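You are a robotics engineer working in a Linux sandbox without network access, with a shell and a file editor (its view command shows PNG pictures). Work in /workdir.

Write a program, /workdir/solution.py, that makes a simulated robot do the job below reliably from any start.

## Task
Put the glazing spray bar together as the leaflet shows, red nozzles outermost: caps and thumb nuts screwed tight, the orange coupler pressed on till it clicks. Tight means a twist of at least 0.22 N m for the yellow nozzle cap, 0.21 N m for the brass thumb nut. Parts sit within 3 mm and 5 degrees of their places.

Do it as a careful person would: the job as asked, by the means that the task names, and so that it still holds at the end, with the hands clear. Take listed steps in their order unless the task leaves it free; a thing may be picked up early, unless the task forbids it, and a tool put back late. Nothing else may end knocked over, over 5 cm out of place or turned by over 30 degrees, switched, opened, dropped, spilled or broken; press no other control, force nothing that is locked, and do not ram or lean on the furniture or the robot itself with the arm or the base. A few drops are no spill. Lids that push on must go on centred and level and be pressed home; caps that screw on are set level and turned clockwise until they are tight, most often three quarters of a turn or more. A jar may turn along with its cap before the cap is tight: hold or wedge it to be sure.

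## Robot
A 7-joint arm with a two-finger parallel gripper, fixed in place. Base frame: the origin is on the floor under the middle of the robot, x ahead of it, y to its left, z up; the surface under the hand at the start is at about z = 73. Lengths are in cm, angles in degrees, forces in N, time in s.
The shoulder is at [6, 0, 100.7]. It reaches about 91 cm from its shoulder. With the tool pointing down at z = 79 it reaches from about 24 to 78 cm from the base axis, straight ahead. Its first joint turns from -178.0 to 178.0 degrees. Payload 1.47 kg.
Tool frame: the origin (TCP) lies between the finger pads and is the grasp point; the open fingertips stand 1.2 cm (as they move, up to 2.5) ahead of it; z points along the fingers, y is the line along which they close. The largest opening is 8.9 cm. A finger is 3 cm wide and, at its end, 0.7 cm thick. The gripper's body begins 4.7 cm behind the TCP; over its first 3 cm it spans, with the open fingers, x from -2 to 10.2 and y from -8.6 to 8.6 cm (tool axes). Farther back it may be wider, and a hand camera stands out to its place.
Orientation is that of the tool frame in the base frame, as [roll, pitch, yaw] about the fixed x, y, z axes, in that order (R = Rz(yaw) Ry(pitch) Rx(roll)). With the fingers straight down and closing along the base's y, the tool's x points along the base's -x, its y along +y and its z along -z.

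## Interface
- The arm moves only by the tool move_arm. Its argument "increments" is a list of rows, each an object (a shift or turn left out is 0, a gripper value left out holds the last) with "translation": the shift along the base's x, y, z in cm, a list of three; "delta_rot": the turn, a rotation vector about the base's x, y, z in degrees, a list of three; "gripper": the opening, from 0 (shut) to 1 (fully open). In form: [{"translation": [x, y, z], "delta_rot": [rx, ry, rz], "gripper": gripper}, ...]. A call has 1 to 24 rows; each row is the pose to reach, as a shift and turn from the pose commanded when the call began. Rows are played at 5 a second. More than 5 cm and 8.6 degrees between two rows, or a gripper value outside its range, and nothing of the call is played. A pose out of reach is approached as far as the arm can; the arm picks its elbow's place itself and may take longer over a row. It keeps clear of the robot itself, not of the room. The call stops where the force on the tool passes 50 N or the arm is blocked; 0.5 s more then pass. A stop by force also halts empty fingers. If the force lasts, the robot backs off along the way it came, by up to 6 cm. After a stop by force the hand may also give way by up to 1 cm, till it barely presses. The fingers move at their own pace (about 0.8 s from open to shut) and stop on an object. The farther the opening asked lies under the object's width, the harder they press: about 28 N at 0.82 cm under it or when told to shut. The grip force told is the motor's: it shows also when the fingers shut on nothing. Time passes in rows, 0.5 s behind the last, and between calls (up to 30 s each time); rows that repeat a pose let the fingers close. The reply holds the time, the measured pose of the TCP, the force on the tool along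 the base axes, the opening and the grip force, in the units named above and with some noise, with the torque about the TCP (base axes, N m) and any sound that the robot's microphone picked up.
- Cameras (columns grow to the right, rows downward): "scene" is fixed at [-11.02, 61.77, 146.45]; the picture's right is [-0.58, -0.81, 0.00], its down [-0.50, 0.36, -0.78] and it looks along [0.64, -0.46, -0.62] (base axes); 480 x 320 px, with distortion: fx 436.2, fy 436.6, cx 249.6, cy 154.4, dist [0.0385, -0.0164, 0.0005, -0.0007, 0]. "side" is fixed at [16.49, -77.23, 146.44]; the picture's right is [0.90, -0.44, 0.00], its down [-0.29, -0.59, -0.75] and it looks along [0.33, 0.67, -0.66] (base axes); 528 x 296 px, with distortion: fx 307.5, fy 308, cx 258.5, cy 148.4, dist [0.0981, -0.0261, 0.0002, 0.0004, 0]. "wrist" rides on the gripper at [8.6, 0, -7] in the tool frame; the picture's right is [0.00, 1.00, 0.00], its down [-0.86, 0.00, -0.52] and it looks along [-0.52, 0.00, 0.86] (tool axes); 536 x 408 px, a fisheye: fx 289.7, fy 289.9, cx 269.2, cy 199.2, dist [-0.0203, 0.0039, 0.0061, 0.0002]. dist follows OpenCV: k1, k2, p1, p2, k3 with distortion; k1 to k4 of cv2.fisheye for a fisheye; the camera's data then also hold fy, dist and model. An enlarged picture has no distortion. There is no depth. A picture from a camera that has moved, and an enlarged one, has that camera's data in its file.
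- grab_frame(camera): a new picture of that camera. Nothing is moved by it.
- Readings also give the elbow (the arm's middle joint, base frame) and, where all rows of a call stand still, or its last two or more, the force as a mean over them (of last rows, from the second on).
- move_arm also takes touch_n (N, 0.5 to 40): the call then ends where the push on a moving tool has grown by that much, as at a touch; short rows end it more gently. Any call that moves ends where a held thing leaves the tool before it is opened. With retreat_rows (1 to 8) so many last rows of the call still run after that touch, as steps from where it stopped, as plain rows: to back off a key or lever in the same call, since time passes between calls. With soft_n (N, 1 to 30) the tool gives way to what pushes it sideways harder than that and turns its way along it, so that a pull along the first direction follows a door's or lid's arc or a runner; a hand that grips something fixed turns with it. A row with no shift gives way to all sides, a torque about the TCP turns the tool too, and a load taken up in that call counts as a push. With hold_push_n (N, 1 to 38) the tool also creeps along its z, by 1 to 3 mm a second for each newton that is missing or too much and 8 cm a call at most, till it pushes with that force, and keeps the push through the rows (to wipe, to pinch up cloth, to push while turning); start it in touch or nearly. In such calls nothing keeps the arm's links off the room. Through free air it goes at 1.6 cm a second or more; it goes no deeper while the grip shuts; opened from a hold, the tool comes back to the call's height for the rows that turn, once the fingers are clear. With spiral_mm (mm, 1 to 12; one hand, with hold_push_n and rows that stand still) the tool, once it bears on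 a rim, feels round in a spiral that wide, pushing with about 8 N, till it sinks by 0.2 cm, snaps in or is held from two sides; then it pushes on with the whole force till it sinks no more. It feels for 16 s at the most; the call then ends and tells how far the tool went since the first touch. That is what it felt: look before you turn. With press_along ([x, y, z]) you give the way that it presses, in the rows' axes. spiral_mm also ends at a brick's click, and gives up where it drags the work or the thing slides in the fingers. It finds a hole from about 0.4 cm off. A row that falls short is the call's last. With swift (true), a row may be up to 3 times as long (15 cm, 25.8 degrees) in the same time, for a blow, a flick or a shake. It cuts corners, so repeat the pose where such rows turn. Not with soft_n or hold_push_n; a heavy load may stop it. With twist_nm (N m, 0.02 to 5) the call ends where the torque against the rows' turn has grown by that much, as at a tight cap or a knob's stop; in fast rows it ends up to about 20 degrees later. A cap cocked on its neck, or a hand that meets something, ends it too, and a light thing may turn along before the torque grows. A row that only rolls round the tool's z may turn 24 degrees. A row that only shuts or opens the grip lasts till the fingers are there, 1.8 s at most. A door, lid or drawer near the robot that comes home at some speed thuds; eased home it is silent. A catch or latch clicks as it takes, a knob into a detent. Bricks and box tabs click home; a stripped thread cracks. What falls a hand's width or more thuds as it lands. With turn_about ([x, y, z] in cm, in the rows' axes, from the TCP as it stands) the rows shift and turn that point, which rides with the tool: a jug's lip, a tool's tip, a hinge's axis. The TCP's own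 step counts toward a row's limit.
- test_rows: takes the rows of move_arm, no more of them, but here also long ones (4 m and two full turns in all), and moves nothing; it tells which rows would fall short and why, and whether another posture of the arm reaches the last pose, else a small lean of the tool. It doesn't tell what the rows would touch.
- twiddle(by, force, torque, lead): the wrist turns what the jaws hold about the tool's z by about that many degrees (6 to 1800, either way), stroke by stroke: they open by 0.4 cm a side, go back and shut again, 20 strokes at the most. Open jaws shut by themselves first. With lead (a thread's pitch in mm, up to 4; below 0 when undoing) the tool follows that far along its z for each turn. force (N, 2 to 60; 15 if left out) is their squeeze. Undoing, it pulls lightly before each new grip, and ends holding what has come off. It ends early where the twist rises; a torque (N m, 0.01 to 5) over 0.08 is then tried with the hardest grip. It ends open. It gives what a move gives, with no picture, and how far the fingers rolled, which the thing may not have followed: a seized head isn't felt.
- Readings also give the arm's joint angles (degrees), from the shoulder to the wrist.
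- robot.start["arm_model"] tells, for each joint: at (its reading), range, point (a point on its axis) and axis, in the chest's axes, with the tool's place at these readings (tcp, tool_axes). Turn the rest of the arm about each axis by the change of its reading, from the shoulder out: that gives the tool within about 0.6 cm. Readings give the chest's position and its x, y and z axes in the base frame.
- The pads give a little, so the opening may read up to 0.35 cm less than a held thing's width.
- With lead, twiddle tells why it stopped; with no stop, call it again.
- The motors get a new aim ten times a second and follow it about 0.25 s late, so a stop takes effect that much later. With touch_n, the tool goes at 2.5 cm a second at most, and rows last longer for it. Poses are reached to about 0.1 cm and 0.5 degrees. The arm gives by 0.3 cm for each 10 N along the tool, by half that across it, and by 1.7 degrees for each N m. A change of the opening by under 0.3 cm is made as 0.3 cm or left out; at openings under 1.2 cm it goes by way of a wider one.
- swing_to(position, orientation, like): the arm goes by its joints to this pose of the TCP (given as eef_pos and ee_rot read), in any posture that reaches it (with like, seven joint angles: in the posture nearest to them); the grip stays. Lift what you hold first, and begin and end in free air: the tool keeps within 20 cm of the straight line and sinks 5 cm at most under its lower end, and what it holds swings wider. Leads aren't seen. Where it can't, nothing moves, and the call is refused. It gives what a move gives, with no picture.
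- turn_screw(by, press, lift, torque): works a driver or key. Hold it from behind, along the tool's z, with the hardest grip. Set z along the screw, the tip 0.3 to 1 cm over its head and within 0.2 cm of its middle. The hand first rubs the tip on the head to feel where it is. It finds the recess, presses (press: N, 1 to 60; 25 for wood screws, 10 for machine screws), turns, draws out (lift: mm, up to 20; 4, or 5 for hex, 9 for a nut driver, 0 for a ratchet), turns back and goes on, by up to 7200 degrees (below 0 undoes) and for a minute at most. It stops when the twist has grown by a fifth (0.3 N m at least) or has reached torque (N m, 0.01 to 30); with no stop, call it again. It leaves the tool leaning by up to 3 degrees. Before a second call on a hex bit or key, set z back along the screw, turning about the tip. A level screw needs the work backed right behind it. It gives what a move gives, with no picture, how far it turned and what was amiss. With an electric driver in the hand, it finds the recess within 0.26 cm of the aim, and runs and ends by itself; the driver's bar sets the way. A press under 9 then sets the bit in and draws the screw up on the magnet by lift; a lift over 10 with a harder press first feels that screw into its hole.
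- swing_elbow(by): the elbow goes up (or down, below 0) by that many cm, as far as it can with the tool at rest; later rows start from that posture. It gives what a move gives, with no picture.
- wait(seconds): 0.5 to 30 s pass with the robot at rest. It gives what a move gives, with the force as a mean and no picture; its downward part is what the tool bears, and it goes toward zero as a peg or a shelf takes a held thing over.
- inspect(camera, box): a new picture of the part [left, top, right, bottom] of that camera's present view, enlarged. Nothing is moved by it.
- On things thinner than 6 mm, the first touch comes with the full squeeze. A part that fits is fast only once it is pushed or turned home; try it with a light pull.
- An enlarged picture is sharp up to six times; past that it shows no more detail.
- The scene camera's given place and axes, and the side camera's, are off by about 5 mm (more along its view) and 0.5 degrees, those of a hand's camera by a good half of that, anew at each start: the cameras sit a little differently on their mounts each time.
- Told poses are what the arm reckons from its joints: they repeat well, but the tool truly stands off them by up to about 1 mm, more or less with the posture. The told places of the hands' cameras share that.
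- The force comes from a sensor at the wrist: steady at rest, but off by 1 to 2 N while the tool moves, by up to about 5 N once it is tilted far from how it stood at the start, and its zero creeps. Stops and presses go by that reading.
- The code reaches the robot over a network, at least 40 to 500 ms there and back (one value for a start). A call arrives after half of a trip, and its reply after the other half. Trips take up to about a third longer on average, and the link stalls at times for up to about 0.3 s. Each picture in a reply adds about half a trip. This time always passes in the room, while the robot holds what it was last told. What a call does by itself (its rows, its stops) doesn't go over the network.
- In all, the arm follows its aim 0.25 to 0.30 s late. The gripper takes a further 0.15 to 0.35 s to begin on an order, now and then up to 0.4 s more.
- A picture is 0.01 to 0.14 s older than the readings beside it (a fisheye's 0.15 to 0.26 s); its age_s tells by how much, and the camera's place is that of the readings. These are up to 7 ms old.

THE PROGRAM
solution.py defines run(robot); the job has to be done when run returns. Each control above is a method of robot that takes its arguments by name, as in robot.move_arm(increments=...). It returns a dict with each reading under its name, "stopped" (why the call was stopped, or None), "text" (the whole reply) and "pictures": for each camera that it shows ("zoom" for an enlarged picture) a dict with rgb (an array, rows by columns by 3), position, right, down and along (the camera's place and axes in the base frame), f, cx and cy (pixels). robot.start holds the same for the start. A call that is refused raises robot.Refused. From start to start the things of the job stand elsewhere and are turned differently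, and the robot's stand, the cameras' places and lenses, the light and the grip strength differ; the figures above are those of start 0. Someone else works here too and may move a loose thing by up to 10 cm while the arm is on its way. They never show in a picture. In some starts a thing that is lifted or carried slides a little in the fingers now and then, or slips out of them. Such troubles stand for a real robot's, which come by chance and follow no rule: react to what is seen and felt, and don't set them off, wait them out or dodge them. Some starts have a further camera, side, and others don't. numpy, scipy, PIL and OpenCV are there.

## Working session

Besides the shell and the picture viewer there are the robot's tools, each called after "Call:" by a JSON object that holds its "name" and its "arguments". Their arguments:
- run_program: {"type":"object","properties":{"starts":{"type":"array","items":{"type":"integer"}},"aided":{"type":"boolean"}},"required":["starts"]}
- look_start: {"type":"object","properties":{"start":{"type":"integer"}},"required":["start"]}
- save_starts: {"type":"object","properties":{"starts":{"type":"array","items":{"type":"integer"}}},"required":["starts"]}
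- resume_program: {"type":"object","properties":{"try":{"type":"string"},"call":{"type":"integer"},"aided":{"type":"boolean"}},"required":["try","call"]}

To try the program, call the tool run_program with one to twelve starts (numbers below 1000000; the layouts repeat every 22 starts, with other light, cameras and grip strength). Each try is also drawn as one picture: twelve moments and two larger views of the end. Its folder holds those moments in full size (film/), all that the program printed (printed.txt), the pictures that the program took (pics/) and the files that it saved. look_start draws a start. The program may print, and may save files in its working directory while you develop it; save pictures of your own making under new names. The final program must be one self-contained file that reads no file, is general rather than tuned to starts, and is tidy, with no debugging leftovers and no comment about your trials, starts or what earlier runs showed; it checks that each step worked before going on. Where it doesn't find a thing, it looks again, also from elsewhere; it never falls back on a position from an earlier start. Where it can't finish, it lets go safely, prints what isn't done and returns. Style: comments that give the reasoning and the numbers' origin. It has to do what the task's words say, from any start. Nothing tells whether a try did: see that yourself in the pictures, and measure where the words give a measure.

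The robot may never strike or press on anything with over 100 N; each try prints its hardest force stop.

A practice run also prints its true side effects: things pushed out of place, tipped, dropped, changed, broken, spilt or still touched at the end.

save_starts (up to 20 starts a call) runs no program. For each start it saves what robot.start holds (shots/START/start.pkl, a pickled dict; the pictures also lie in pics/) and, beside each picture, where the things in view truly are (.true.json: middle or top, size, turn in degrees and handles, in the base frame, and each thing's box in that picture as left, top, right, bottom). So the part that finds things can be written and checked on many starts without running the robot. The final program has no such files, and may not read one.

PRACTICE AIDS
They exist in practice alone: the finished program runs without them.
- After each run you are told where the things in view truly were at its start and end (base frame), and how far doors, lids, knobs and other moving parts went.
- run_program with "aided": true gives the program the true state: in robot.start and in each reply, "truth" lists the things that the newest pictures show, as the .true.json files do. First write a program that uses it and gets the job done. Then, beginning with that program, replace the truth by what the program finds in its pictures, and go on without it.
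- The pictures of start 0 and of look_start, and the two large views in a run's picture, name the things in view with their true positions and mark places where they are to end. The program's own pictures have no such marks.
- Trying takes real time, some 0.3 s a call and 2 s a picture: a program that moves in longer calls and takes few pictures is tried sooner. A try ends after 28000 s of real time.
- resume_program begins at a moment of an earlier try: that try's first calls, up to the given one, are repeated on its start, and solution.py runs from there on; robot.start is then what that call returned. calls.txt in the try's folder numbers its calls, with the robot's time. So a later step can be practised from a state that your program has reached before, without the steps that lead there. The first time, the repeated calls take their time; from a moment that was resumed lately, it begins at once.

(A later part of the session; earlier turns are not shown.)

```bash
cd /workdir && sed -n 215,620p src/s9_job.py
```

```text
            found.append(refine(view, kind.shape, guess, spread, axes=arm.pose.R, reaches=(14, 9, 5, 3, 2, 2)))
        pose, merit = max(found, key=lambda result: result[1])
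        if merit > SEEN:
            arm.hold = arm.pose.inverse() * pose
        return merit > SEEN

    def look_at_seat(self, seat):
        """The pose of the part on this seat, seen from up to three sides; None if it isn't there."""
        arm, kind, home = self.arm, seat.kind, self.room.bar * seat.home
        top = home.at(kind.height)
        for roll in (None, 60, -60):
            if roll or np.linalg.norm(top - arm.pose.p) > 9:
                arm.travel(self.planner.viewpoint(top, roll))
            view = arm.zoom(home.at(kind.height * 0.7), kind.radius + 1.3)
            screens = self.screens(home)
            pose, merit = max((fit(view, kind.mark, home.shifted(high * UP), 0.4, 0.25, 3, screens)
                               for high in (0.0, 0.6, 1.3)), key=lambda result: result[1])
            if merit > SEEN and colour_share(view, colour_masks(view, self.room.tone), kind, pose) > 0.15:
                return pose
        return None

    def check(self, seat):
        """Look whether the part sits where it should; the task allows 3 mm and 5 degrees.
        A part that was felt or heard to go fast can't have left, even if glare hides it."""
        pose, home = self.look_at_seat(seat), self.room.bar * seat.home
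        if pose:
            # It can't be lower than its seat, and the camera's range is good to 2 mm only.
            sits = across(pose.p, home.p) < 0.35 and -0.45 < pose.p[2] - home.p[2] < 0.3 and pose.tilt < 5
            seat.done = sits and seat.fast == seat.fastens
        else:
            seat.done = seat.fast
        self.room.forget_fitted()
        return pose

    # ------------------------------------------------------------ taking and leaving parts

    def choose_grasp(self, part):
        """A grasp that keeps 1 mm clear, else one that is worth a gentle try, else a drag.
        Where a grasp has just failed, the drag comes first."""
        room, planner = self.room, self.planner
        failures = sum(across(pose.p, part.middle) < 4 for pose in planner.failed)
        grasp = part.examined and failures % 2 and planner.pressing_grasp(part) or planner.grasp(part)
        if grasp or not part.examined:
            return grasp
        # What seems to be in the way may be smaller than was allowed for, or a mere reflection.
        for other in [other for other in room.loose if across(other.middle, part.middle) < 6]:
            if other in room.loose and not other.examined and not self.look_at(other, (0, 120)):
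                room.loose.remove(other)
        room.note(part)
        return (planner.grasp(part) or planner.grasp(part, -0.2) or planner.pressing_grasp(part)
                or planner.grasp(part, -0.5))

    def close_in(self, part, kind):
        """Examine the part from ever better places, till the hand hovers over its grasp.
        Returns None if it is of another kind, or if there is no grasp."""
        arm = self.arm
        for looks in range(4):
            grasp = self.choose_grasp(part)
            if looks and not grasp:
                break
            hover = backed_off(grasp.pose) if grasp else self.planner.viewpoint(part.middle)
            if looks and np.linalg.norm(hover.p - arm.pose.p) < 1.5 and turn_between(hover, arm.pose) < 16:
                break
            if grasp:
                arm.open_to(min(arm.opening, grasp.opening))
            try:
                arm.travel(hover)
            except NoWay:
                self.planner.failed += [grasp.pose] if grasp else []
                raise
            if looks == 3 or looks and not (grasp.width and arm.sees(part.middle, arm.pose)):
                break
            if grasp:
                arm.open_to(grasp.opening)
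            if not self.look_at(part):
                self.misses.append(part.middle)
                raise Setback(f"the {kind.name} isn't where it was")
            if part.kind is not kind:
                return None
        return grasp

    def reach_in(self, grasp, beyond=0.0):
        """From the hover to the grasp's pose, or that far under it, gently; tells how far off it ended."""
        arm = self.arm
        arm.open_to(grasp.opening)
        if arm.line(backed_off(grasp.pose, 0.7), touch_n=4):
            arm.line(grasp.pose.shifted(-beyond * UP), 0.4, touch_n=3)
        return np.linalg.norm(arm.pose.p - grasp.pose.p)

    def grab(self, part, grasp):
        """Take hold of the part and lift it; tells whether it came."""
        arm = self.arm
        self.planner.failed.append(grasp.pose)
        if self.reach_in(grasp) > 0.3:
            raise Setback(f"the fingers met something on their way to the {part.kind.name}")
        arm.grip(0)
        # A part that is only to be put down again may turn in the fingers.
        if arm.opening < 0.7 or abs(arm.opening - grasp.width) > (0.45 if grasp.lean_after is None else 1.3):
            raise Setback(f"the fingers missed the {part.kind.name}")
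        self.room.loose.remove(part)
        self.grasp = grasp
        arm.held, arm.held_width, arm.hold = part, arm.opening, arm.pose.inverse() * part.pose
        # The fingers have centred it between them.
        arm.hold.p[1] -= arm.hold.at(part.kind.height / 2)[1]
        lifted = self.lift()
        if lifted:
            self.planner.failed.pop()
        return lifted

    def drag(self, part, grasp):
        """Press the shut fingertips on the part, with some 6 N, and draw it into the open."""
        arm = self.arm
        self.planner.failed.append(grasp.pose)
        if self.reach_in(grasp, 0.3) > 0.7:
            raise Setback(f"the fingers met something on their way to the {part.kind.name}")
        shift = self.planner.drag(part)
        arm.line(arm.pose.shifted(-0.12 * UP))
        arm.line(arm.pose.shifted(shift), 0.3, touch_n=12)
        arm.line(backed_off(arm.pose), 1.0, touch_n=10)
        arm.grip(2 * part.kind.radius + 2)
        # A part that rolls goes half as far as the fingers, one that slides all the way.
        part.pose, part.examined = part.pose.shifted(0.75 * shift), False

    def lift(self):
        """Up, gently at first: a part that is fast to the bar mustn't take the bar along.
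        From under the flange, the way out is the way in."""
        arm = self.arm
        way = unit(backed_off(arm.pose).p - arm.pose.p) if across(arm.pose.p, self.room.bar.p) < 10 else UP
        return arm.line(arm.pose.shifted(1.0 * way), 0.25, touch_n=6) and arm.line(
            arm.pose.shifted(4.0 * way), 0.5, touch_n=6)

    def let_go(self):
        arm = self.arm
        part, arm.held = arm.held, None
        if part:
            part.pose = arm.pose * arm.hold
        away, wider = backed_off(arm.pose), 1.1 if arm.squeeze > 3 else 0.0
        for _ in range(3):
            if wider:
                arm.grip(arm.opening + wider)
            if arm.line(away, 1.0, touch_n=8):
                break
            # A finger has caught on something.
            wider = 0.8
        return part

    def put_down(self):
        """Set the held part on a free place of the table, in the way that its grasp was meant for."""
        arm = self.arm
        self.look_at_held()
        pose = self.planner.put_down(self.grasp.lean_after or 0, self.grasp.drop)
        arm.travel(pose.shifted(4.5 * UP))
        if arm.line(pose.shifted(1.5 * UP), touch_n=3):
            arm.line(pose.shifted(-0.1 * UP), 0.2, touch_n=2)
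        self.room.note(self.let_go())

    def pick_up(self, kind):
        """End with a part of this kind held upright along the tool's axis; tells whether it is
        lifted, which it isn't if it is stuck."""
        passed = []
        for _ in range(12):
            # From afar, brass nuts and yellow caps look alike.
            part = next((part for part in self.room.loose if part not in passed and (
                part.kind is kind or not part.examined and part.kind.colour == kind.colour == "yellow")), None)
            if not part:
                break
            try:
                grasp = self.close_in(part, kind)
            except NoWay:
                grasp = None
            if not grasp:
                passed.append(part)
            elif not grasp.width:
                self.drag(part, grasp)
            else:
                lifted = self.grab(part, grasp)
                if grasp.lean_after is None or not lifted:
                    return lifted
                self.put_down()
        raise Setback(f"no {kind.name} was found that could be picked up")

    # ------------------------------------------------------------ fitting parts

    def hover(self, seat, rolls):
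        """Carry the part to over its seat, with the hand at one of these rolls."""
        arm, kind, home = self.arm, seat.kind, self.room.bar * seat.home
        bearing = self.kinematics.bearing(home.p)
        if kind is COVER:
            yaws = arm.pose.yaw + home.yaw - (arm.pose * arm.hold).yaw + np.array([0, 180])
            yaw = min(yaws, key=lambda y: abs(wrap(y - bearing) - np.mean(rolls)))
        elif seat.thread or kind is STRAINER:
            # Screwing starts from this end. The arm's errors repeat for the same posture, so
            # what is learnt about a port with the strainer then holds for the cap.
            yaw = bearing + rolls[-1]
        else:
            yaw = bearing + np.clip(self.kinematics.roll(arm.pose), rolls[0], rolls[-1])
        axes = hand_axes(yaw)
        # A little back from the seat, the held part doesn't hide it from the camera.
        foot = np.append(home.p[:2], self.room.z + seat.mouth + 3.0) - kind.radius * level(yaw)
        arm.travel(Pose(foot - axes @ arm.hold.p, axes))

    def aim(self, seat):
        """The part's home as seen from here. Seat and held part are measured with the same
        camera from nearly the same pose, so that the arm's and the camera's errors cancel."""
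        expected = self.room.bar * seat.mark_at
        view = self.arm.zoom(expected.at(seat.mark.height / 2), seat.mark.radius + 1.1)
        mark, merit = fit(view, seat.mark, expected, 0.45, rise=0.1, screens=self.screens(expected))
        shift = mark.p - expected.p
        if merit < SEEN or across(mark.p, expected.p) > 0.45:
            if seat.under:
                # Something may have knocked that part off; it is checked again.
                seat.under.done = False
            raise Setback(f"the {seat.kind.name}'s seat isn't as expected")
        if seat.kind is STRAINER:
            seat.port_error = shift
        elif seat.kind is CAP:
            # The nozzle hides the port, and has 2 mm of play on it.
            shift = seat.under.under.port_error
        return (self.room.bar * seat.home).shifted(shift)

    def tool_for(self, home):
        """The tool's pose that has the held part at home, upright, and the cover's holes on the studs."""
        arm = self.arm
        if not self.look_at_held() or angle_between(arm.hold.axis, -UP) > 10:
            raise Setback(f"the {arm.held.kind.name} doesn't sit in the fingers as it should")
        held = arm.pose * arm.hold
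        spin = swing(held.axis, UP)
        if arm.held.kind is COVER:
            spin = turn(UP * wrap(2 * (home.yaw - held.yaw)) / 2) @ spin
        axes = spin @ arm.pose.R
        return Pose(home.p - axes @ arm.hold.p, axes)

    def sink(self, seat, goal):
        """Straight down by feel; returns how far over the start of its fastening the part stopped."""
        arm, depth = self.arm, seat.mouth - seat.home.p[2] - seat.thread
        # A part may rub or tug on its way in. Once on the chamfer it gets 10 N, well inside 20.
        # The filter rubs all the way, so it is pushed on till it bears.
        near = -0.1 if seat.kind is FILTER else 0.15
        for touch, inside in ((3, 0.0), (10, 0.35), (20, depth)):
            arm.line(goal.shifted(-0.2 * UP), 0.2, touch_n=touch)
            arm.rest()
            short = arm.pose.p[2] - goal.p[2]
            if seat.kind is COUPLER or not near < short < depth - inside:
                break
        return short

    def lower(self, seat, home):
        """Bring the part down onto its seat. If it meets a rim, feel round for the way in."""
        arm, home = self.arm, home.shifted(seat.thread * UP)
        over = UP * (seat.mouth - seat.home.p[2] - seat.thread + 0.5)
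        arm.line(self.tool_for(home).shifted(over), 1.0, touch_n=4)
        goal = self.tool_for(home)
        for _ in range(2):
            if across((arm.pose * arm.hold).p, home.p) < 0.05 and turn_between(arm.pose, goal) < 0.8:
                break
            arm.line(goal.shifted(over))
            arm.rest()
        for angle in (0, 180, 90, 270, 45, 225, 135, 315, None):
            short = self.sink(seat, goal)
            # The coupler's catch holds it 2 mm high till it is pressed.
            if short < (0.55 if seat.kind is COUPLER else 0.25):
                return
            if angle is not None:
                goal = self.tool_for(home).shifted(0.14 * level(angle))
                arm.line(arm.pose.shifted(0.3 * UP))
                arm.line(goal.shifted(UP * (short + 0.3)))
        raise Setback(f"the {seat.kind.name} didn't go in")

    def stroke(self, angle, **guards):
        """Roll the hand about the upright; clockwise from above is below zero. Returns how far it went."""
        arm, count = self.arm, int(np.ceil(abs(angle) / ROW_TURN))
        before = arm.pose.yaw
        arm.rows([{"delta_rot": [0.0, 0.0, angle * (i + 1) / count]} for i in range(count)], **guards)
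        return angle + wrap(arm.pose.yaw - before - angle)

    def tighten(self, zero):
        """Degree by degree, till the twist read at rest is enough. Where the pads ride over a rib
        of the knurl it sags for up to 30 degrees; only if it stays away is the part still running."""
        arm, slack = self.arm, 0
        for _ in range(45):
            twist = arm.torque[2] - zero
            slack = slack + 1 if twist < 0.08 else 0
            if twist >= TIGHT or slack > 12:
                break
            self.stroke(-1.0)
        return arm.torque[2] - zero >= TIGHT

    def screw(self, seat, rolls):
        """Turn the held part clockwise, stroke by stroke, till it is felt to come tight.
        Returns how far it turned."""
        arm, kind, turned = self.arm, seat.kind, 0.0
        axis, zero, width = (arm.pose * arm.hold).p, arm.torque[2], arm.held_width
        # Each new grip is taken as if the part were half way down.
        axis[2] = self.room.z + seat.home.p[2] + seat.thread / 2 + kind.tips + fingertip(width)
        # A light push starts the thread. From here on the part belongs to the bar and isn't lifted.
        first = {"hold_push_n": 4, "turn_about": [*(axis - arm.pose.p)[:2].tolist(), 0.0]}
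        arm.held = None
        while turned < MOST_TURNING:
            before, room_left = arm.pose, self.kinematics.roll(arm.pose) - rolls[0] - 20
            angle = self.stroke(-np.clip(room_left, 10, 24 * ROW_TURN), twist_nm=0.14, **first)
            turned -= angle
            if abs(arm.opening - width) > 0.35:
                raise Setback(f"the {kind.name} got away while it was screwed on")
            if (arm.stopped or arm.torque[2] - zero > 0.12) and self.tighten(zero):
                return turned
            # The thread is stiffer than the arm, so a long stroke shows where its axis truly is.
            if angle < -90:
                axis[:2] = pivot(before, arm.pose)
            arm.grip(width + 1.0)
            self.stroke(np.clip(rolls[-1] - self.kinematics.roll(arm.pose), 1, 24 * ROW_TURN))
            arm.line(Pose(axis, hand_axes(arm.pose.yaw)))
            zero, first = arm.torque[2], {}
            arm.grip(0)
        raise Setback(f"the {kind.name} didn't come tight")

    def press(self):
        """Push down, some 2 N harder at each step, till the coupler is heard to click. That takes
        up to 35 N; the arm stops at 50. The arm bends sideways under such a load (0.15 mm a
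        newton), which each step makes up for, so that the push stays straight."""
        arm, clicked = self.arm, False
        zero, asked = arm.force, arm.pose.p
        for _ in range(36):
            push = arm.force - zero
            if clicked or push[2] > 43 or arm.stopped:
                break
            step = np.append(0.012 * push[:2], -0.12)
            arm.rows([{"translation": step.tolist()}] * 2)
            asked = asked + step
            clicked = any(sound in arm.text for sound in ("snap", "click"))
        if not arm.stopped:
            # What the arm was asked for and couldn't do, it would do as soon as it is free.
            arm.rows([{"translation": (arm.pose.p - asked - 0.15 * UP).tolist()}] * 2)
        if not clicked:
            raise Setback("the coupler didn't click")

    def fit_part(self, seat):
        arm, kind = self.arm, seat.kind
        # After a setback the part may be on its seat already, rightly or wrongly.
        pose = seat.begun and self.check(seat)
        if seat.done:
            return
        if pose:
            self.room.note(Part(kind, pose))
        lifted = self.pick_up(kind)
        home = self.room.bar * seat.home
        rolls = self.planner.free_rolls(home.at(arm.hold.p[2]), arm.held_width + 1.1)
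        if lifted:
            seat.begun, seat.fast = True, False
            self.hover(seat, rolls)
            self.lower(seat, self.aim(seat))
        elif across(arm.pose.p, home.p) > 0.6:
            raise Setback(f"the {kind.name} is stuck")
        if kind is COUPLER:
            self.press()
        elif seat.thread and self.screw(seat, rolls) < COCKED and lifted:
            arm.read(arm.robot.twiddle(by=-COCKED - 90, force=30, lead=-1))
            raise Setback(f"the {kind.name} went on askew")
        seat.fast = seat.fastens
        self.let_go()
        self.check(seat)
        if not seat.done:
            raise Setback(f"the {kind.name} doesn't sit right")

    # ------------------------------------------------------------ the whole

    def clear_hand(self):
        """Whatever a setback left behind: end with the hand empty and over everything low."""
        arm = self.arm
        if arm.held and self.lift():
            self.put_down()
        elif arm.held or self.room.table and arm.pose.p[2] < self.room.z + 16:
            self.let_go()

    def work(self):
        """Fit part after part. After any setback, look the whole table over again."""
        setbacks, lost = 0, True
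        for _ in range(80):
            if not self.room.next_seat or setbacks > PATIENCE:
                break
            self.planner.setbacks = setbacks
            try:
                if lost:
                    self.clear_hand()
                    self.survey()
                    lost = False
                self.fit_part(self.room.next_seat)
                setbacks = 0
            except (Setback, self.arm.robot.Refused) as why:
                print(f"Setback: {why}.")
                setbacks, lost = setbacks + 1, True

    def withdraw(self):
        arm = self.arm
        with suppress(Setback, arm.robot.Refused):
            self.clear_hand()
        arm.line(arm.pose.shifted(6 * UP), touch_n=6)


def run(robot):
    job = Job(robot)
    job.work()
    job.withdraw()
    undone = [seat.kind.name for seat in job.room.seats if not seat.done]
    print("Not done: " + ", ".join(undone) + "." if undone else "The spray bar is put together.")
```

```bash
cd /workdir && cat src/s5_kin.py src/s6_room.py src/s7_arm.py
```

```text
# ---------------------------------------------------------------- the arm's geometry

class Kinematics:
    """The arm as robot.start["arm_model"] gives it."""

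    def __init__(self, start):
        model = start["arm_model"]
        chest = Pose(start["chest position"], np.array(start["chest axes"], float).T)
        self.at = np.array(model["at"], float)
        self.limits = np.array(model["range"], float)
        self.points = chest.outer(model["point"])
        self.axes = np.array([chest.R @ unit(np.array(a, float)) for a in model["axis"]])
        self.tool = chest * Pose(model["tcp"], Rotation.from_matrix(
            np.array(model["tool_axes"], float).T).as_matrix())
        self.shoulder = self.points[1]
        self.stretch = (np.linalg.norm(self.points[3] - self.shoulder)
                        + np.linalg.norm(self.points[5] - self.points[3]))

    def forward(self, joints):
        """The tool's pose, and each joint's point and axis."""
        moved, points, axes = Pose(np.zeros(3)), [], []
        for point, axis, by in zip(self.points, self.axes, joints - self.at):
            points.append(moved.outer(point))
            axes.append(moved.R @ axis)
            R = turn(axis * by)
            moved = moved * Pose(point - R @ point, R)
        return moved * self.tool, np.array(points), np.array(axes)

    def bearing(self, point):
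        return heading(point - self.shoulder)

    def roll(self, pose):
        """The camera's heading from straight outward. Joint 7 ends near +-175 of this."""
        return wrap(heading(swing(pose.axis, -UP) @ pose.R[:, 0]) - self.bearing(pose.p))

    def solve(self, pose, spare=10.0):
        """Joints for this pose with the elbow straight up, or None.

        Holding joint 3 at zero keeps the elbow high over the table, and makes the arm's
        small errors repeat. spare (degrees) is left at each joint's end for later steps.
        """
        free = [0, 1, 3, 4, 5, 6]
        joints = np.array([self.bearing(pose.p), 20.0, 0.0, 100.0, 0.0, 60.0, -self.roll(pose)])
        for _ in range(25):
            tool, points, axes = self.forward(joints)
            miss = np.r_[pose.p - tool.p, 20 * np.radians(turn_vector(pose.R @ tool.R.T))]
            if np.linalg.norm(miss) < 0.03:
                inside = np.minimum(joints - self.limits[:, 0], self.limits[:, 1] - joints)
                bent = np.linalg.norm(points[5] - self.shoulder) < self.stretch - 0.6
                fine = inside[6] > spare and inside.min() > 4 and abs(joints[4]) < 110
                return joints if fine and bent else None
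            J = np.c_[np.cross(axes, tool.p - points), 20 * axes][free].T
            step = np.degrees(np.linalg.solve(J.T @ J + 0.5 * np.eye(6), J.T @ miss))
            joints[free] += step * min(1.0, 25.0 / np.abs(step).max())
        return None


# ---------------------------------------------------------------- keeping clear

def fingertip(opening):
    """How far the fingertips stand ahead of the TCP; measured by touching a table."""
    return float(np.interp(opening, [0, 1.2, 2, 3.5, 5, 7, 8.9],
                           [2.40, 2.48, 2.49, 2.44, 2.24, 1.82, 1.18]))


def lattice(x, y, z, pitch):
    spans = [np.linspace(a, b, int(np.ceil((b - a) / pitch - 0.01)) + 1) for a, b in (x, y, z)]
    return np.stack(np.meshgrid(*spans), -1).reshape(-1, 3)


# The hand as points in the tool frame, from the robot's description and from pictures of it.
# A finger's points count from the middle of its tip's inner edge.
FINGER = np.vstack([lattice((-1.5, 1.5), (0, 0.7), (-1.3, 0), 0.75),
                    lattice((-1.5, 1.5), (0, 1.35), (-4.5, -1.4), 0.8),
                    lattice((-0.9, 0.9), (0.5, 3.2), (-6.2, -4.6), 1.8),
                    lattice((-0.9, 0.9), (1.0, 5.1), (-10, -6.3), 2.0)])
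PALM = np.vstack([lattice((-2.8, 2.8), (-5, 5), (-8.7, -4.7), 2.0),
                  lattice((-5.5, 3.7), (-5, 5), (-16, -8.7), 2.5),
                  lattice((7.3, 10.6), (-1.5, 1.5), (-10.5, -4.7), 1.7),
                  lattice((4.5, 9), (-1.3, 1.3), (-13.5, -10.5), 3.0)])
ARM_RADIUS = 6.0
FULL_OPENING = 8.9


def finger_points(opening):
    finger = FINGER + [0.0, opening / 2, fingertip(opening)]
    return [finger, finger * [1, -1, 1]]


def hand_points(opening):
    return np.vstack(finger_points(opening) + [PALM])


def slab(frame, middle, half, rounding=0.0):
    """A solid as one row: a box in this frame, grown sideways by the radius rounding."""
    return np.r_[frame.outer(middle), frame.R.ravel(), half, rounding]


def post(frame, x, y, radius, top, foot=0.0):
    return slab(frame, [x, y, (foot + top) / 2], [0, 0, (top - foot) / 2], radius)


def corners(solid):
    """Points that span a solid."""
    box = lattice(*((-half, half) for half in solid[12:15]), 8.0)
    rim = np.array([solid[15] * level(angle) for angle in range(0, 360, 30)])
    return Pose(solid[:3], solid[3:12].reshape(3, 3)).outer((box[:, None] + rim).reshape(-1, 3))


def distances(points, solids):
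    """Each point's distance from the nearest solid; below zero inside one."""
    if not len(solids):
        return np.full(len(points), 99.0)
    S = np.array(solids)
    q = np.abs((points[None] - S[:, None, :3]) @ S[:, 3:12].reshape(-1, 3, 3)) - S[:, None, 12:15]

    def corner(a, b):
        return np.hypot(np.maximum(a, 0), np.maximum(b, 0)) + np.minimum(np.maximum(a, b), 0)

    return corner(corner(q[..., 0], q[..., 1]) - S[:, 15:], q[..., 2]).min(0)


# The leaflet is an A3 sheet that leans back; the tray holds small parts in eight holes.
LEAFLET_HALF, LEAFLET_DEPTH, LEAFLET_TOP = 21.0, 14.6, 26.2
LEAFLET_OUTLINE = lattice((0, 1), (-1, 1), (0, 1), 0.5) * [LEAFLET_DEPTH, LEAFLET_HALF, 0]
LEAFLET_OUTLINE = np.vstack([LEAFLET_OUTLINE * [1.25, 1, 1],
                             LEAFLET_OUTLINE + LEAFLET_OUTLINE[:, :1] * UP * LEAFLET_TOP / LEAFLET_DEPTH])
TRAY_TOP = 2.4


def tray_solids(frame):
    return [slab(frame, [0, 0, TRAY_TOP / 2], [9.5, 5.5, TRAY_TOP / 2])]


def plate_solids(frame, foot, top):
    """The diamond that is both the bar's flange and the cover's plate."""
    middle, half = [0, 0, (foot + top) / 2], (top - foot) / 2
    return [slab(frame, middle, [0, length, half], width)
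            for length, width in ((STUD_SPAN, 1.15), (3.4, 1.85), (1.4, 2.4), (0, 2.7))]


def bar_solids(frame):
    """The bar's frame lies under the housing, with x towards the ports."""
    return ([slab(frame, [15.4, 0, 2.25], [15.4, 1.8, 2.25]), post(frame, 0, 0, 2.45, HOUSING_TOP)]
            + [slab(frame, [x, 0, 0.62], [1.15, 5.4, 0.62]) for x in (0.0, 29.07)]
            + plate_solids(frame, 5.3, HOUSING_TOP)
            + [post(frame, x, 0, 1.17, PORT_TOP) for x in PORTS_ALONG]
            + [post(frame, 0, y, 0.4, STUD_TOP, 5.3) for y in (-STUD_SPAN, STUD_SPAN)])


class Part:
    """A part, where it is believed to be: from afar at first, and exactly once it is examined."""

    def __init__(self, kind, pose, examined=True):
        self.kind, self.pose, self.examined = kind, pose, examined

    @property
    def middle(self):
        return self.pose.at(self.kind.height / 2)

    @property
    def skin(self):
        return self.pose.outer(self.kind.shape.skin)

    def solids(self):
        if self.kind is COVER:
            return plate_solids(self.pose, 0, 0.5) + [post(self.pose, 0, 0, COVER.radius, COVER.height)]
        if self.examined:
            return [post(self.pose, 0, 0, self.kind.radius, self.kind.height)]
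        # From afar its place is good to 0.4 cm, and it may be lying on its side.
        return [post(self.pose, 0, 0, max(self.kind.radius, self.kind.height / 2) + 0.4, self.kind.height)]


class Room:
    """What stands where. The frames of table, leaflet, tray and bar lie in the table's top."""

    def __init__(self, shoulder):
        self.shoulder = shoulder
        self.table = self.table_half = self.tone = self.leaflet = self.tray = self.bar = None
        self.loose, self.seats = [], leaflet_steps()

    @property
    def z(self):
        return self.table.p[2]

    @property
    def next_seat(self):
        return next((seat for seat in self.seats if not seat.done), None)

    @property
    def fitted(self):
        return [Part(seat.kind, self.bar * seat.home) for seat in self.seats if seat.done and self.bar]

    def note(self, part):
        """Put a loose part first in line. It replaces the patches that it made when seen from afar."""
        size = max(part.kind.height / 2, part.kind.radius) + 1.0

        def same(other):
            if other.examined:
                return across(other.middle, part.middle) < 1.0
            alike = other.kind.colour in (part.kind.colour, "grey")
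            return across(other.middle, part.middle) < (size if alike else size - 0.7)

        self.loose = [part] + [other for other in self.loose if not same(other)]

    def forget_fitted(self):
        """What shows on a filled seat is no loose part."""
        self.loose = [part for part in self.loose if all(
            across(part.middle, other.middle) > 2.2 or part.kind.colour != other.kind.colour
            for other in self.fitted)]

    def on_table(self, points, margin=0.0):
        return (np.abs(self.table.inner(points)[..., :2]) < self.table_half - margin).all(-1)

    def tall_solids(self):
        """The walls that may stand behind and beside the table, and the leaflet on its stand."""
        x, y = self.table_half
        solids = [slab(self.table, [x + 1, 0, 0], [5, 200, 200]),
                  slab(self.table, [0, y + 13, 0], [200, 5, 200]),
                  slab(self.table, [0, -y - 13, 0], [200, 5, 200])]
        if self.leaflet:
            slope = np.degrees(np.arctan2(LEAFLET_DEPTH, LEAFLET_TOP))
            sheet = self.leaflet * Pose(np.zeros(3), turn([0, slope, 0]))
            length = np.hypot(LEAFLET_DEPTH, LEAFLET_TOP)
            solids.append(slab(sheet, [9.5, 0, length / 2], [10, LEAFLET_HALF + 0.7, length / 2 + 1]))
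        return solids

    def low_solids(self):
        return (tray_solids(self.tray) if self.tray else []) + (bar_solids(self.bar) if self.bar else [])

    def in_sight(self, point, eye):
        """Whether the view of a part at this point passes the bar and what is on it by 6 mm."""
        ray = point + np.arange(2.0, 10.0, 0.5)[:, None] * unit(eye - point)
        others = [solid for part in self.fitted if across(part.middle, point) > 1 for solid in part.solids()]
        return distances(ray, self.low_solids() + others).min() > 0.6

    def support(self, place, under=9.0):
        """How high over the table the tray or the bar is at this place, if under this height."""
        tops = [solid[2] + solid[14] - self.z for solid in self.low_solids()
                if distances(np.array([[place[0], place[1], solid[2]]]), [solid]) < 0]
        return max((round(top, 2) for top in tops if top < under), default=0.0)

    def guess(self, kind, place):
        """A part that is taken to stand on whatever is under this place."""
        ground = self.support(place, place[2] - self.z + 1.5)
        return Part(kind, Pose(np.append(place[:2], self.z + ground)), False)

    def solids(self, but=()):
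        """Everything but the table's top and the given parts. The robot's own column is one."""
        solids = self.tall_solids() + self.low_solids()
        solids.append(post(Pose(self.shoulder), 0, 0, 8.0, 8.0, -40.0))
        return solids + [s for part in self.loose + self.fitted if part not in but for s in part.solids()]


# ---------------------------------------------------------------- driving the arm

class Setback(Exception):
    """A step didn't go as it should. The caller looks again and has another go."""


class NoWay(Setback):
    """The arm can't get to a pose, and hasn't moved into trouble."""


class Arm:
    """The robot's calls, with the newest readings kept at hand."""

    def __init__(self, robot, room, kinematics):
        self.robot, self.room, self.kinematics = robot, room, kinematics
        self.held = self.hold = self.held_width = None
        self.read(robot.start)
        self.lens = robot.start["pictures"]["wrist"]
        self.mount = self.pose.inverse() * View(self.lens).camera

    def read(self, reply):
        self.pose = Pose(reply["eef_pos"], Rotation.from_euler("xyz", reply["ee_rot"], degrees=True).as_matrix())
        self.joints = np.array(reply["joint angles"], float)
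        self.opening, self.squeeze = reply["grip_width"], reply["grip_force"]
        self.force = np.array(reply["force"], float)
        self.torque = np.array(reply["wrist_torque"], float)
        self.stopped, self.text = reply.get("stopped"), reply.get("text", "")
        self.still = False
        # The pads give by up to 0.35 cm; fingers that are closer than that have lost the part.
        if self.held and self.opening < self.held_width - 0.5:
            name, self.held = self.held.kind.name, None
            raise Setback(f"the {name} slipped out of the fingers")

    def rest(self):
        """The arm creeps on for a moment after a move, and pictures lag the readings."""
        if not self.still:
            self.read(self.robot.wait(seconds=0.5))
            self.still = True

    def frame(self):
        self.rest()
        picture = self.robot.grab_frame(camera="wrist")["pictures"]["wrist"]
        return View(picture, self.pose * self.mount)

    def zoom(self, point, radius):
        """An enlarged picture that takes in this radius round the point."""
        self.rest()
        wide = View(self.lens, self.pose * self.mount)
        half = int(np.clip(radius * wide.scale(point), 42, 200))
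        middle = np.clip(wide.project(point).round(), half, wide.size - half).astype(int)
        box = np.r_[middle - half, middle + half].tolist()
        return View(self.robot.inspect(camera="wrist", box=box)["pictures"]["zoom"], wide.camera)

    def sees(self, point, pose):
        return self.room.in_sight(point, (pose * self.mount).p)

    def rows(self, rows, **guards):
        self.read(self.robot.move_arm(increments=rows, **guards))

    def line(self, goal, step=2.0, **guards):
        """Straight to the goal; tells whether it got there without a stop."""
        shift, spin = goal.p - self.pose.p, turn_vector(goal.R @ self.pose.R.T)
        count = int(min(24, max(np.linalg.norm(shift) / step, np.linalg.norm(spin) / 6) + 1))
        self.rows([{"translation": (shift * share).tolist(), "delta_rot": (spin * share).tolist()}
                   for share in np.arange(1, count + 1) / count], **guards)
        return not self.stopped

    def grip(self, opening):
        self.rows([{"gripper": float(np.clip(opening / FULL_OPENING, 0, 1))}] * 2)

    def open_to(self, opening):
        """The robot makes no change of under 3 mm."""
        if abs(self.opening - opening) > 0.25:
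            self.grip(opening)

    def outline(self, opening):
        """Points of the hand and of what it holds, in the tool frame."""
        points = hand_points(opening)
        if self.held:
            kind = self.held.kind
            length = STUD_SPAN + 1.2 if kind is COVER else kind.radius
            box = lattice((-kind.radius, kind.radius), (-length, length), (0, kind.height), 1.3)
            points = np.vstack([points, self.hold.outer(box)])
        return points

    def links_gap(self, joints):
        """How far wrist and forearm keep from the table and from tall things."""
        tool, joint_at, _ = self.kinematics.forward(joints)
        links = np.vstack([np.linspace(tool.at(-19), joint_at[5], 3), np.linspace(joint_at[5], joint_at[3], 6)])
        return min(distances(links, self.room.tall_solids()).min(), links[:, 2].min() - self.room.z) - ARM_RADIUS

    def gap(self, joints, outline, solids):
        """How far the arm in this posture keeps from the solids and from the table."""
        hand = self.kinematics.forward(joints)[0].outer(outline)
        return min(distances(hand, solids).min(), hand[:, 2].min() - self.room.z, self.links_gap(joints))

    def stations(self, pose):
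        """Waypoints that lead from this pose up over the bar, and in from the leaflet. Out of a
        deep lean the joints' way dips towards the table, so that is undone bit by bit."""
        bearing, reach = self.kinematics.bearing(pose.p), across(pose.p, self.kinematics.shoulder)
        straight = hand_axes(bearing + self.kinematics.roll(pose))
        for share in (0.2, 0.5) if pose.tilt < 150 else ():
            yield Pose(pose.p + 14 * share * UP, turn(share * turn_vector(straight @ pose.R.T)) @ pose.R)
        for height, draw_in, axes in ((18, 0, pose.R), (22, 0, pose.R), (19, 9, pose.R),
                                      (22, 18, straight), (36, 14, straight)):
            place = self.kinematics.shoulder + level(bearing) * max(reach - draw_in, min(reach, 34))
            place[2] = self.room.z + height
            # A part that slips on the way has to land on the table.
            if not self.held or not draw_in or self.room.on_table(place, 4):
                yield Pose(place, axes)

    def route(self, goal, joints):
        """The shortest chain of waypoints whose joint moves keep clear."""
        solids, outline = self.room.solids(), self.outline(self.opening)
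        nodes = [(self.pose, self.joints), (goal, joints)]
        for pose in (*self.stations(self.pose), *self.stations(goal)):
            posture = self.kinematics.solve(pose, 3)
            if posture is not None:
                nodes.append((pose, posture))
        postures = np.array([node[1] for node in nodes])
        gaps = [self.gap(posture, outline, solids) for posture in postures[:2]] + [9] * len(nodes)
        # cm that the hand's far points go for a degree of each joint
        travel = (np.abs(postures[:, None] - postures) * [1.0, 1.0, 0.6, 0.8, 0.4, 0.5, 0.2]).max(2)
        cost, checked = travel + 8.0, set()
        while True:
            before = shortest_path(cost, return_predecessors=True, indices=0)[1]
            if before[1] < 0:
                return None
            stops = [1]
            while stops[0]:
                stops.insert(0, before[stops[0]])
            for a, b in zip(stops, stops[1:]):
                if (a, b) not in checked:
                    checked.add((a, b))
                    need = min(1.8, gaps[a] - 0.3, gaps[b] - 0.3)
                    way = np.linspace(postures[a], postures[b], int(travel[a, b] / 2) + 3)[1:]
                    if any(self.gap(posture, outline, solids) < need for posture in way):
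                        cost[a, b] = 0
                        break
            else:
                return [nodes[i] for i in stops[1:]]

    def travel(self, goal, leeway=0.0):
        """Through free air to the goal, where the arm has to keep this gap."""
        joints = self.kinematics.solve(goal, 3)
        fine = joints is not None and self.gap(joints, self.outline(self.opening), self.room.solids()) > leeway
        route = fine and self.route(goal, joints)
        if fine and not route and self.pose.tilt < 165:
            # Out of a deep lean the joints' way dips towards the table; a straight way doesn't.
            self.line(Pose(self.pose.p + 6 * UP, swing(self.pose.axis, -UP) @ self.pose.R), touch_n=8)
            route = self.route(goal, joints)
        if not route:
            raise NoWay("no free way for the arm")
        for pose, posture in route:
            try:
                self.swing_to(pose, posture)
            except NoWay:
                # The robot turns down a wide swing close over the table, but takes it in pieces.
                for piece in np.linspace(self.joints, posture, 5)[1:-1]:
                    self.swing_to(self.kinematics.forward(piece)[0], piece)
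                self.swing_to(pose, posture)

    def swing_to(self, pose, posture):
        angles = Rotation.from_matrix(pose.R).as_euler("xyz", degrees=True)
        try:
            self.read(self.robot.swing_to(position=pose.p.tolist(), orientation=angles.tolist(),
                                          like=posture.tolist()))
        except self.robot.Refused:
            raise NoWay("the arm refused a move") from None
        if np.linalg.norm(self.pose.p - pose.p) > 1.0:
            raise Setback("the arm was stopped on its way")
```

```bash
cd /workdir && cat src/s6b_survey.py src/s6c_examine.py
```

```text
# ---------------------------------------------------------------- finding things from above

# Colours are told in the plane of log(red/green) and log(blue/green), counted from the table's
# own colour, which cancels the light's and the camera's cast. Each has a range of directions
# (degrees) and of distances; mixing with the table at a rim changes only the distance.
COLOURS = {"table": (-180, 180, 0.0, 0.17), "grey": (-5, 55, 0.2, 0.7), "red": (-16, 11, 0.85, 9),
           "orange": (-44, -18, 0.75, 9), "yellow": (-85, -44, 0.4, 9),
           "green": (-178, -115, 0.25, 9), "blue": (65, 140, 0.3, 9)}


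def log_colours(view):
    return np.log(cv2.GaussianBlur(view.rgb.astype(np.float32), (0, 0), 0.8) + 6.0)


def table_tone(views):
    """The log colour of the green table, which is the largest green thing in any wide picture."""
    greens = []
    for view in views:
        hue, saturation, value = cv2.split(cv2.cvtColor(view.rgb, cv2.COLOR_RGB2HSV))
        greens.append(log_colours(view)[(hue > 48) & (hue < 92) & (saturation > 35) & (value > 35)])
    greens = np.vstack(greens)
    return np.median(greens, 0) if len(greens) > 200 else np.zeros(3, np.float32)


def colour_masks(view, tone):
    d = log_colours(view) - tone
    red, blue = d[..., 0] - d[..., 1], d[..., 2] - d[..., 1]
    direction, distance = np.degrees(np.arctan2(blue, red)), np.hypot(red, blue)
    lit = d.max(2) > -1.1
    masks = {name: lit & (direction >= a) & (direction <= b) & (distance >= near) & (distance < far)
             for name, (a, b, near, far) in COLOURS.items()}
    # Brass that mirrors the lamp is burnt out to a pale yellow.
    glare = (view.rgb[..., 1] > 190) & (blue < 0.02) & (red > 0.2) & (red < 0.75)
    masks["yellow"] |= glare
    masks["grey"] &= ~glare
    return masks


def find_table(views, z, robot_at):
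    """The table as a frame in its middle, x pointing away from the robot, and its half sizes."""
    cell = 0.8
    span = np.arange(-130.0, 130.0, cell)
    grid = np.dstack(np.meshgrid(span, span) + (np.full((len(span),) * 2, z),))
    green = np.zeros(grid.shape[:2], np.uint8)
    for view in views:
        mask = colour_masks(view, table_tone([view]))["table"]
        green |= sample(mask.astype(np.uint8), view.project(grid), True)
    green = cv2.morphologyEx(green, cv2.MORPH_OPEN, np.ones((7, 7), np.uint8))
    # The bar and the leaflet can cut the green in two; gaps of up to 17 cm are bridged.
    green = cv2.morphologyEx(green, cv2.MORPH_CLOSE, cv2.getStructuringElement(cv2.MORPH_ELLIPSE, (21, 21)),
                             borderType=cv2.BORDER_CONSTANT, borderValue=0)
    count, labels, stats, _ = cv2.connectedComponentsWithStats(green)
    if count < 2:
        return None, None
    cells = cv2.findNonZero((labels == 1 + stats[1:, 4].argmax()).astype(np.uint8))
    middle, sides, angle = cv2.minAreaRect(cells)
    middle = np.append(span[0] + cell * np.array(middle), z)
    yaw = angle + (0 if sides[0] < sides[1] else 90)
    yaw += 0 if level(yaw) @ (middle - robot_at) > 0 else 180
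    return flat(middle, yaw), cell * np.array(sorted(sides)) / 2


def covered(view, clouds, margin):
    """The pixels that these convex clouds of points cover, and margin pixels round them."""
    mask = np.zeros(view.size[::-1], np.uint8)
    for points in clouds:
        cv2.fillConvexPoly(mask, cv2.convexHull(view.project(points).round().astype(np.int32)), 1)
    return cv2.dilate(mask, np.ones((2 * margin + 1,) * 2, np.uint8)) > 0


class Chart:
    """Level slices through the air over the table. Each cell holds the share of the pictures
    that show each colour there; only on a thing's own surface do they all agree.

    sights are pairs of a view and the tool's pose. Fingers, palm (the picture's lowest
    seventh) and leaflet are left out, and the grey of the known solids.
    """

    CELL = 0.35
    LEVELS = 0.5 + 0.95 * np.arange(11)

    def __init__(self, room, sights, known=(), leaflet=None):
        self.room = room
        x, y = (np.arange(-half, half, self.CELL) for half in room.table_half)
        self.grid = room.table.outer(np.dstack(np.meshgrid(x, y) + (np.zeros((len(y), len(x))),)))
        votes = np.zeros((len(self.LEVELS), len(y), len(x), len(COLOURS) + 1), np.float32)
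        for view, tool in sights:
            masks = colour_masks(view, room.tone)
            masks["grey"] &= ~covered(view, [corners(solid) for solid in known], 4)
            counts = ~covered(view, [tool.outer(finger) for finger in finger_points(FULL_OPENING)], 8)
            counts[int(0.85 * len(counts)):] = False
            if leaflet:
                counts &= ~covered(view, [leaflet.outer(LEAFLET_OUTLINE)], 0)
            layers = (np.dstack([*masks.values(), counts]) & counts[..., None]).astype(np.uint8)
            for slice_votes, height in zip(votes, self.LEVELS):
                points = self.grid + height * UP
                # Pictures from straight above count most: they are sharpest and hide least.
                way = points - view.camera.p
                weight = (way[..., 2] ** 2 / (way ** 2).sum(2)) ** 3
                slice_votes += sample(layers, view.project(points), True) * weight[..., None]
        self.shares = {name: votes[..., i] / (votes[..., -1] + 0.01) for i, name in enumerate(COLOURS)}
        self.things = (votes[..., -1] - votes[..., 0]) / (votes[..., -1] + 0.01)

    def slice_at(self, height):
        return int(np.abs(self.LEVELS - height).argmin())

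    def match(self, layer, template, size, yaws, allowed=True):
        """The frame, on an allowed cell, in which the template fits best, and by how much its
        inside beats its surroundings. template(points) gives (height, inside, surroundings)
        for each slice."""
        span = np.arange(-int(size / self.CELL), int(size / self.CELL) + 1) * self.CELL
        points = np.dstack(np.meshgrid(span, span) + (np.zeros((len(span),) * 2),))
        slices = [(layer[self.slice_at(height)], (inside / inside.sum() - around / around.sum()).astype(np.float32))
                  for height, inside, around in template(points)]
        best = -1.0, None
        for yaw in yaws:
            spin = cv2.getRotationMatrix2D((len(span) // 2,) * 2, -yaw, 1.0)
            merit = allowed * sum(cv2.filter2D(image, -1, cv2.warpAffine(kernel, spin, kernel.shape),
                                               borderType=cv2.BORDER_CONSTANT) for image, kernel in slices)
            if merit.max() / len(slices) > best[0]:
                place = self.grid[np.unravel_index(merit.argmax(), merit.shape)]
                best = merit.max() / len(slices), flat(place, self.room.table.yaw + yaw)
        return best

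    def match_solids(self, layer, solids, heights, size, yaws, allowed):
        def template(points):
            for height in heights:
                tops = distances((points + (height - 0.2) * UP).reshape(-1, 3), solids) < 0
                inside = tops.reshape(points.shape[:2])
                away = cv2.distanceTransform((~inside).astype(np.uint8), cv2.DIST_L2, 3) * self.CELL
                yield height, inside, (away > 0.3) & (away < 1.8)

        return self.match(layer, template, size, yaws, allowed)

    def leaflet(self):
        """Only the sheet's lower edge and the ends of it are sharp on the chart."""
        def template(points):
            x, y = points[..., 0], np.abs(points[..., 1])
            inside = (x > 0) & (x < 4) & (y < LEAFLET_HALF)
            yield 0.5, inside, (np.abs(x) < 3) & (y < LEAFLET_HALF + 5) & ~inside

        return self.match(self.shares["grey"], template, 27, np.arange(-70, 71, 2))

    def bar(self):
        middle = Pose([-14.0, 0, 0])
        solids = bar_solids(middle) + [solid for seat in self.room.seats if seat.done
                                       for solid in Part(seat.kind, middle * seat.home).solids()]
        merit, frame = self.match_solids(self.things, solids, (4.3, HOUSING_TOP), 20,
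                                         np.arange(0, 360, 2), self.room.on_table(self.grid, 6))
        return merit, frame * middle

    def tray(self):
        return self.match_solids(self.shares["grey"], tray_solids(Pose(np.zeros(3))), (TRAY_TOP,), 14,
                                 np.arange(0, 180, 3), self.room.on_table(self.grid, 4))

    def cover(self):
        """The wall and the leaflet's back are grey too; the cover is sought within the arm's reach."""
        room, cells = self.room, self.grid.reshape(-1, 3)
        allowed = (room.on_table(cells, 2) & (np.linalg.norm(cells - room.shoulder, axis=1) < 95)
                   & (distances(cells + UP, room.tall_solids()) > 0))
        return self.match_solids(self.shares["grey"], plate_solids(Pose(np.zeros(3)), 0, 0.5), (0.5,),
                                 10, np.arange(0, 180, 4), allowed.reshape(self.grid.shape[:2]))

    def spots(self):
        """(merit, kind, place) of each patch that may be a loose part, the plainest first."""
        room, found = self.room, []
        for kind in (FILTER, STRAINER, RED, GREEN, CAP, COUPLER):
            inner, outer = (gaussian_filter(self.shares[kind.colour], (0, width, width))
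                            for width in np.array([0.6, 1.8]) * kind.radius / self.CELL)
            # The rims of other things look grey too, so grey has to stand out more.
            merit = inner - 2 * outer if kind is FILTER else inner - outer
            for i, row, column in np.argwhere((merit == maximum_filter(merit, (1, 5, 5))) & (merit > 0.12)):
                place = self.grid[row, column] + self.LEVELS[i] * UP
                borne = self.LEVELS[i] < room.support(place) + 3.5
                # Along the table's edge the floor makes faint patches.
                plain = merit[i, row, column] > 0.3 or room.on_table(place, 2.5)
                if borne and plain and distances(place[None], room.tall_solids()) > 0:
                    found.append((merit[i, row, column], kind, place))
        kept = []
        for merit, kind, place in sorted(found, key=lambda spot: -spot[0]):
            for more, sort, other in kept:
                # A patch also shows, fainter, aslant over and under the part.
                aslant = abs(place[2] - other[2]) if kind is sort and merit < 0.8 * more else 0.0
                if across(place, other) < (2.0 + aslant if kind in (sort, FILTER) else 1.5):
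                    break
            else:
                kept.append((merit, kind, place))
        return kept


# ---------------------------------------------------------------- a close look at one part

def colour_share(view, masks, kind, pose):
    """How much of the part's widest band has the part's colour in the picture."""
    band = circle(0.85 * kind.radius, kind.band[1] - 0.15)[0]
    if kind is COVER:
        band = segment([0, -5, 0.5], [0, 5, 0.5])[0]
    return sample(masks[kind.colour].astype(np.uint8), view.project(pose.outer(band)), True).mean()


def patch_middle(view, mask, part):
    """The middle of the patch of colour nearest to where the part is believed to be."""
    uv, pixels = view.project(part.middle), np.argwhere(mask)[:, ::-1]
    size = (max(part.kind.radius, part.kind.height / 2) + 0.8) * view.scale(part.middle)
    for _ in range(4):
        near = pixels[np.linalg.norm(pixels - uv, axis=1) < size]
        uv = near.mean(0) if len(near) > 100 else uv
    return uv


def lies(kind, view, uv, ground, tilts, step=15):
    """The ways in which a part of this kind may lie on the ground with its middle at this pixel."""
    for tilt in tilts:
        # Only the cover isn't round. On edge, it lies on one of its slanting sides.
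        spins = (0,) if kind is not COVER else (-15, 15) if tilt else range(0, 180, 12)
        for yaw, spin in product(range(0, 360, 360 if tilt in (0, 180) else step), spins):
            axes = turn(UP * yaw) @ turn([0, tilt, 0]) @ turn(UP * spin)
            half = axes[:, 2] * kind.height / 2
            yield Pose(view.on_level(uv, ground + kind.foot_height(tilt) + half[2]) - half, axes)


def hangs(kind, place, top):
    """The two ways in which a part may hang in a hole of the tray or the bar; these are 1.5 cm wide."""
    wide = kind.shape.hull[kind.shape.hull[:, 0] > 0.75, 1]
    return [Pose([*place[:2], top - wide.min()]), Pose([*place[:2], top + wide.max()], turn([0, 180, 0]))]


def examine(view, part, room):
    """What the part is and how it lies: (merit, kind, pose). It is sought as it is believed
    to lie, then in its usual ways, then in any way at all."""
    masks, big = colour_masks(view, room.tone), part.kind is COVER
    kinds = (CAP, NUT) if part.kind.colour == "yellow" else (part.kind,)
    small = view.shrunk(min(1.0, (9.0 if big else 20.0) / view.scale(part.middle)))

    def settle(kind, guess, picture, reaches, free):
        raised = guess.p[2] > room.z + kind.foot_height(guess.tilt) + 0.4
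        spread = [2, 2, 0.6 if raised else 0.15, 4, 4, 8 if 5 < guess.tilt < 175 else 0]
        if free:
            spread[3:], reaches = [12, 12, 12], (reaches[0] + 4, reaches[0] + 2) + reaches
        pose, merit = refine(picture, kind.shape, guess, spread, reaches=reaches)
        # The bar's own flange looks like the cover's plate.
        if big and distances(pose.at(0.25)[None], room.low_solids()) < 0:
            merit = 0.0
        return merit * min(1.0, 0.3 + 1.5 * colour_share(view, masks, kind, pose)), kind, pose

    def best(guesses, tried, kept, free=big):
        slid = sorted(((*slide(small, kind.shape, guess, 3.5 if big else 1.7), kind) for kind, guess in guesses),
                      key=lambda found: -found[1])
        coarse = sorted((settle(kind, pose, small, (5, 5, 3, 3, 2) if free else (5, 3, 2), free)
                         for pose, _, kind in slid[:tried]), key=lambda found: -found[0])
        return max((settle(kind, pose, view, (7, 5, 3, 2, 2), free) for _, kind, pose in coarse[:kept]),
                   key=lambda found: found[0])

    found = best([(kind, part.pose) for kind in kinds], 2, 2)
    if found[0] > 0.72:
        return found
    uv = view.project(part.middle)
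    # The bar is grey too, and would draw a grey patch aside.
    if part.kind.colour != "grey":
        uv = patch_middle(view, masks[part.kind.colour], part)
    tops = {room.z + room.support(part.middle + off * level(angle)) for off in (0, 1) for angle in (0, 90, 180, 270)}
    # The cover may have come down on other parts, or on the studs.
    grounds = tops | {room.z, max(tops) + 1.8 * big}
    guesses = [(kind, pose) for kind in kinds for ground in grounds for pose in lies(kind, view, uv, ground, kind.rests)]
    if max(tops) > room.z:
        guesses += [(kind, pose) for kind in kinds for pose in hangs(kind, part.middle, max(tops))]
    usual = best(guesses, 42, 14) if big else best(guesses, 15, 5)
    found = usual if usual[0] > found[0] + 0.03 else found
    if big or not 0.25 < found[0] < SURE:
        return found
    # It may lean on something, or be half sunk in a hole. Among so many guesses a wrong one
    # can do fairly well, so only a sure fit counts.
    guesses = [(kind, pose) for kind in kinds
               for pose in lies(kind, view, uv, max(max(tops), room.z + 0.5), range(10, 180, 20), 30)]
    other = best(guesses, len(guesses), 12, True)
    return other if other[0] > SURE else found
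```

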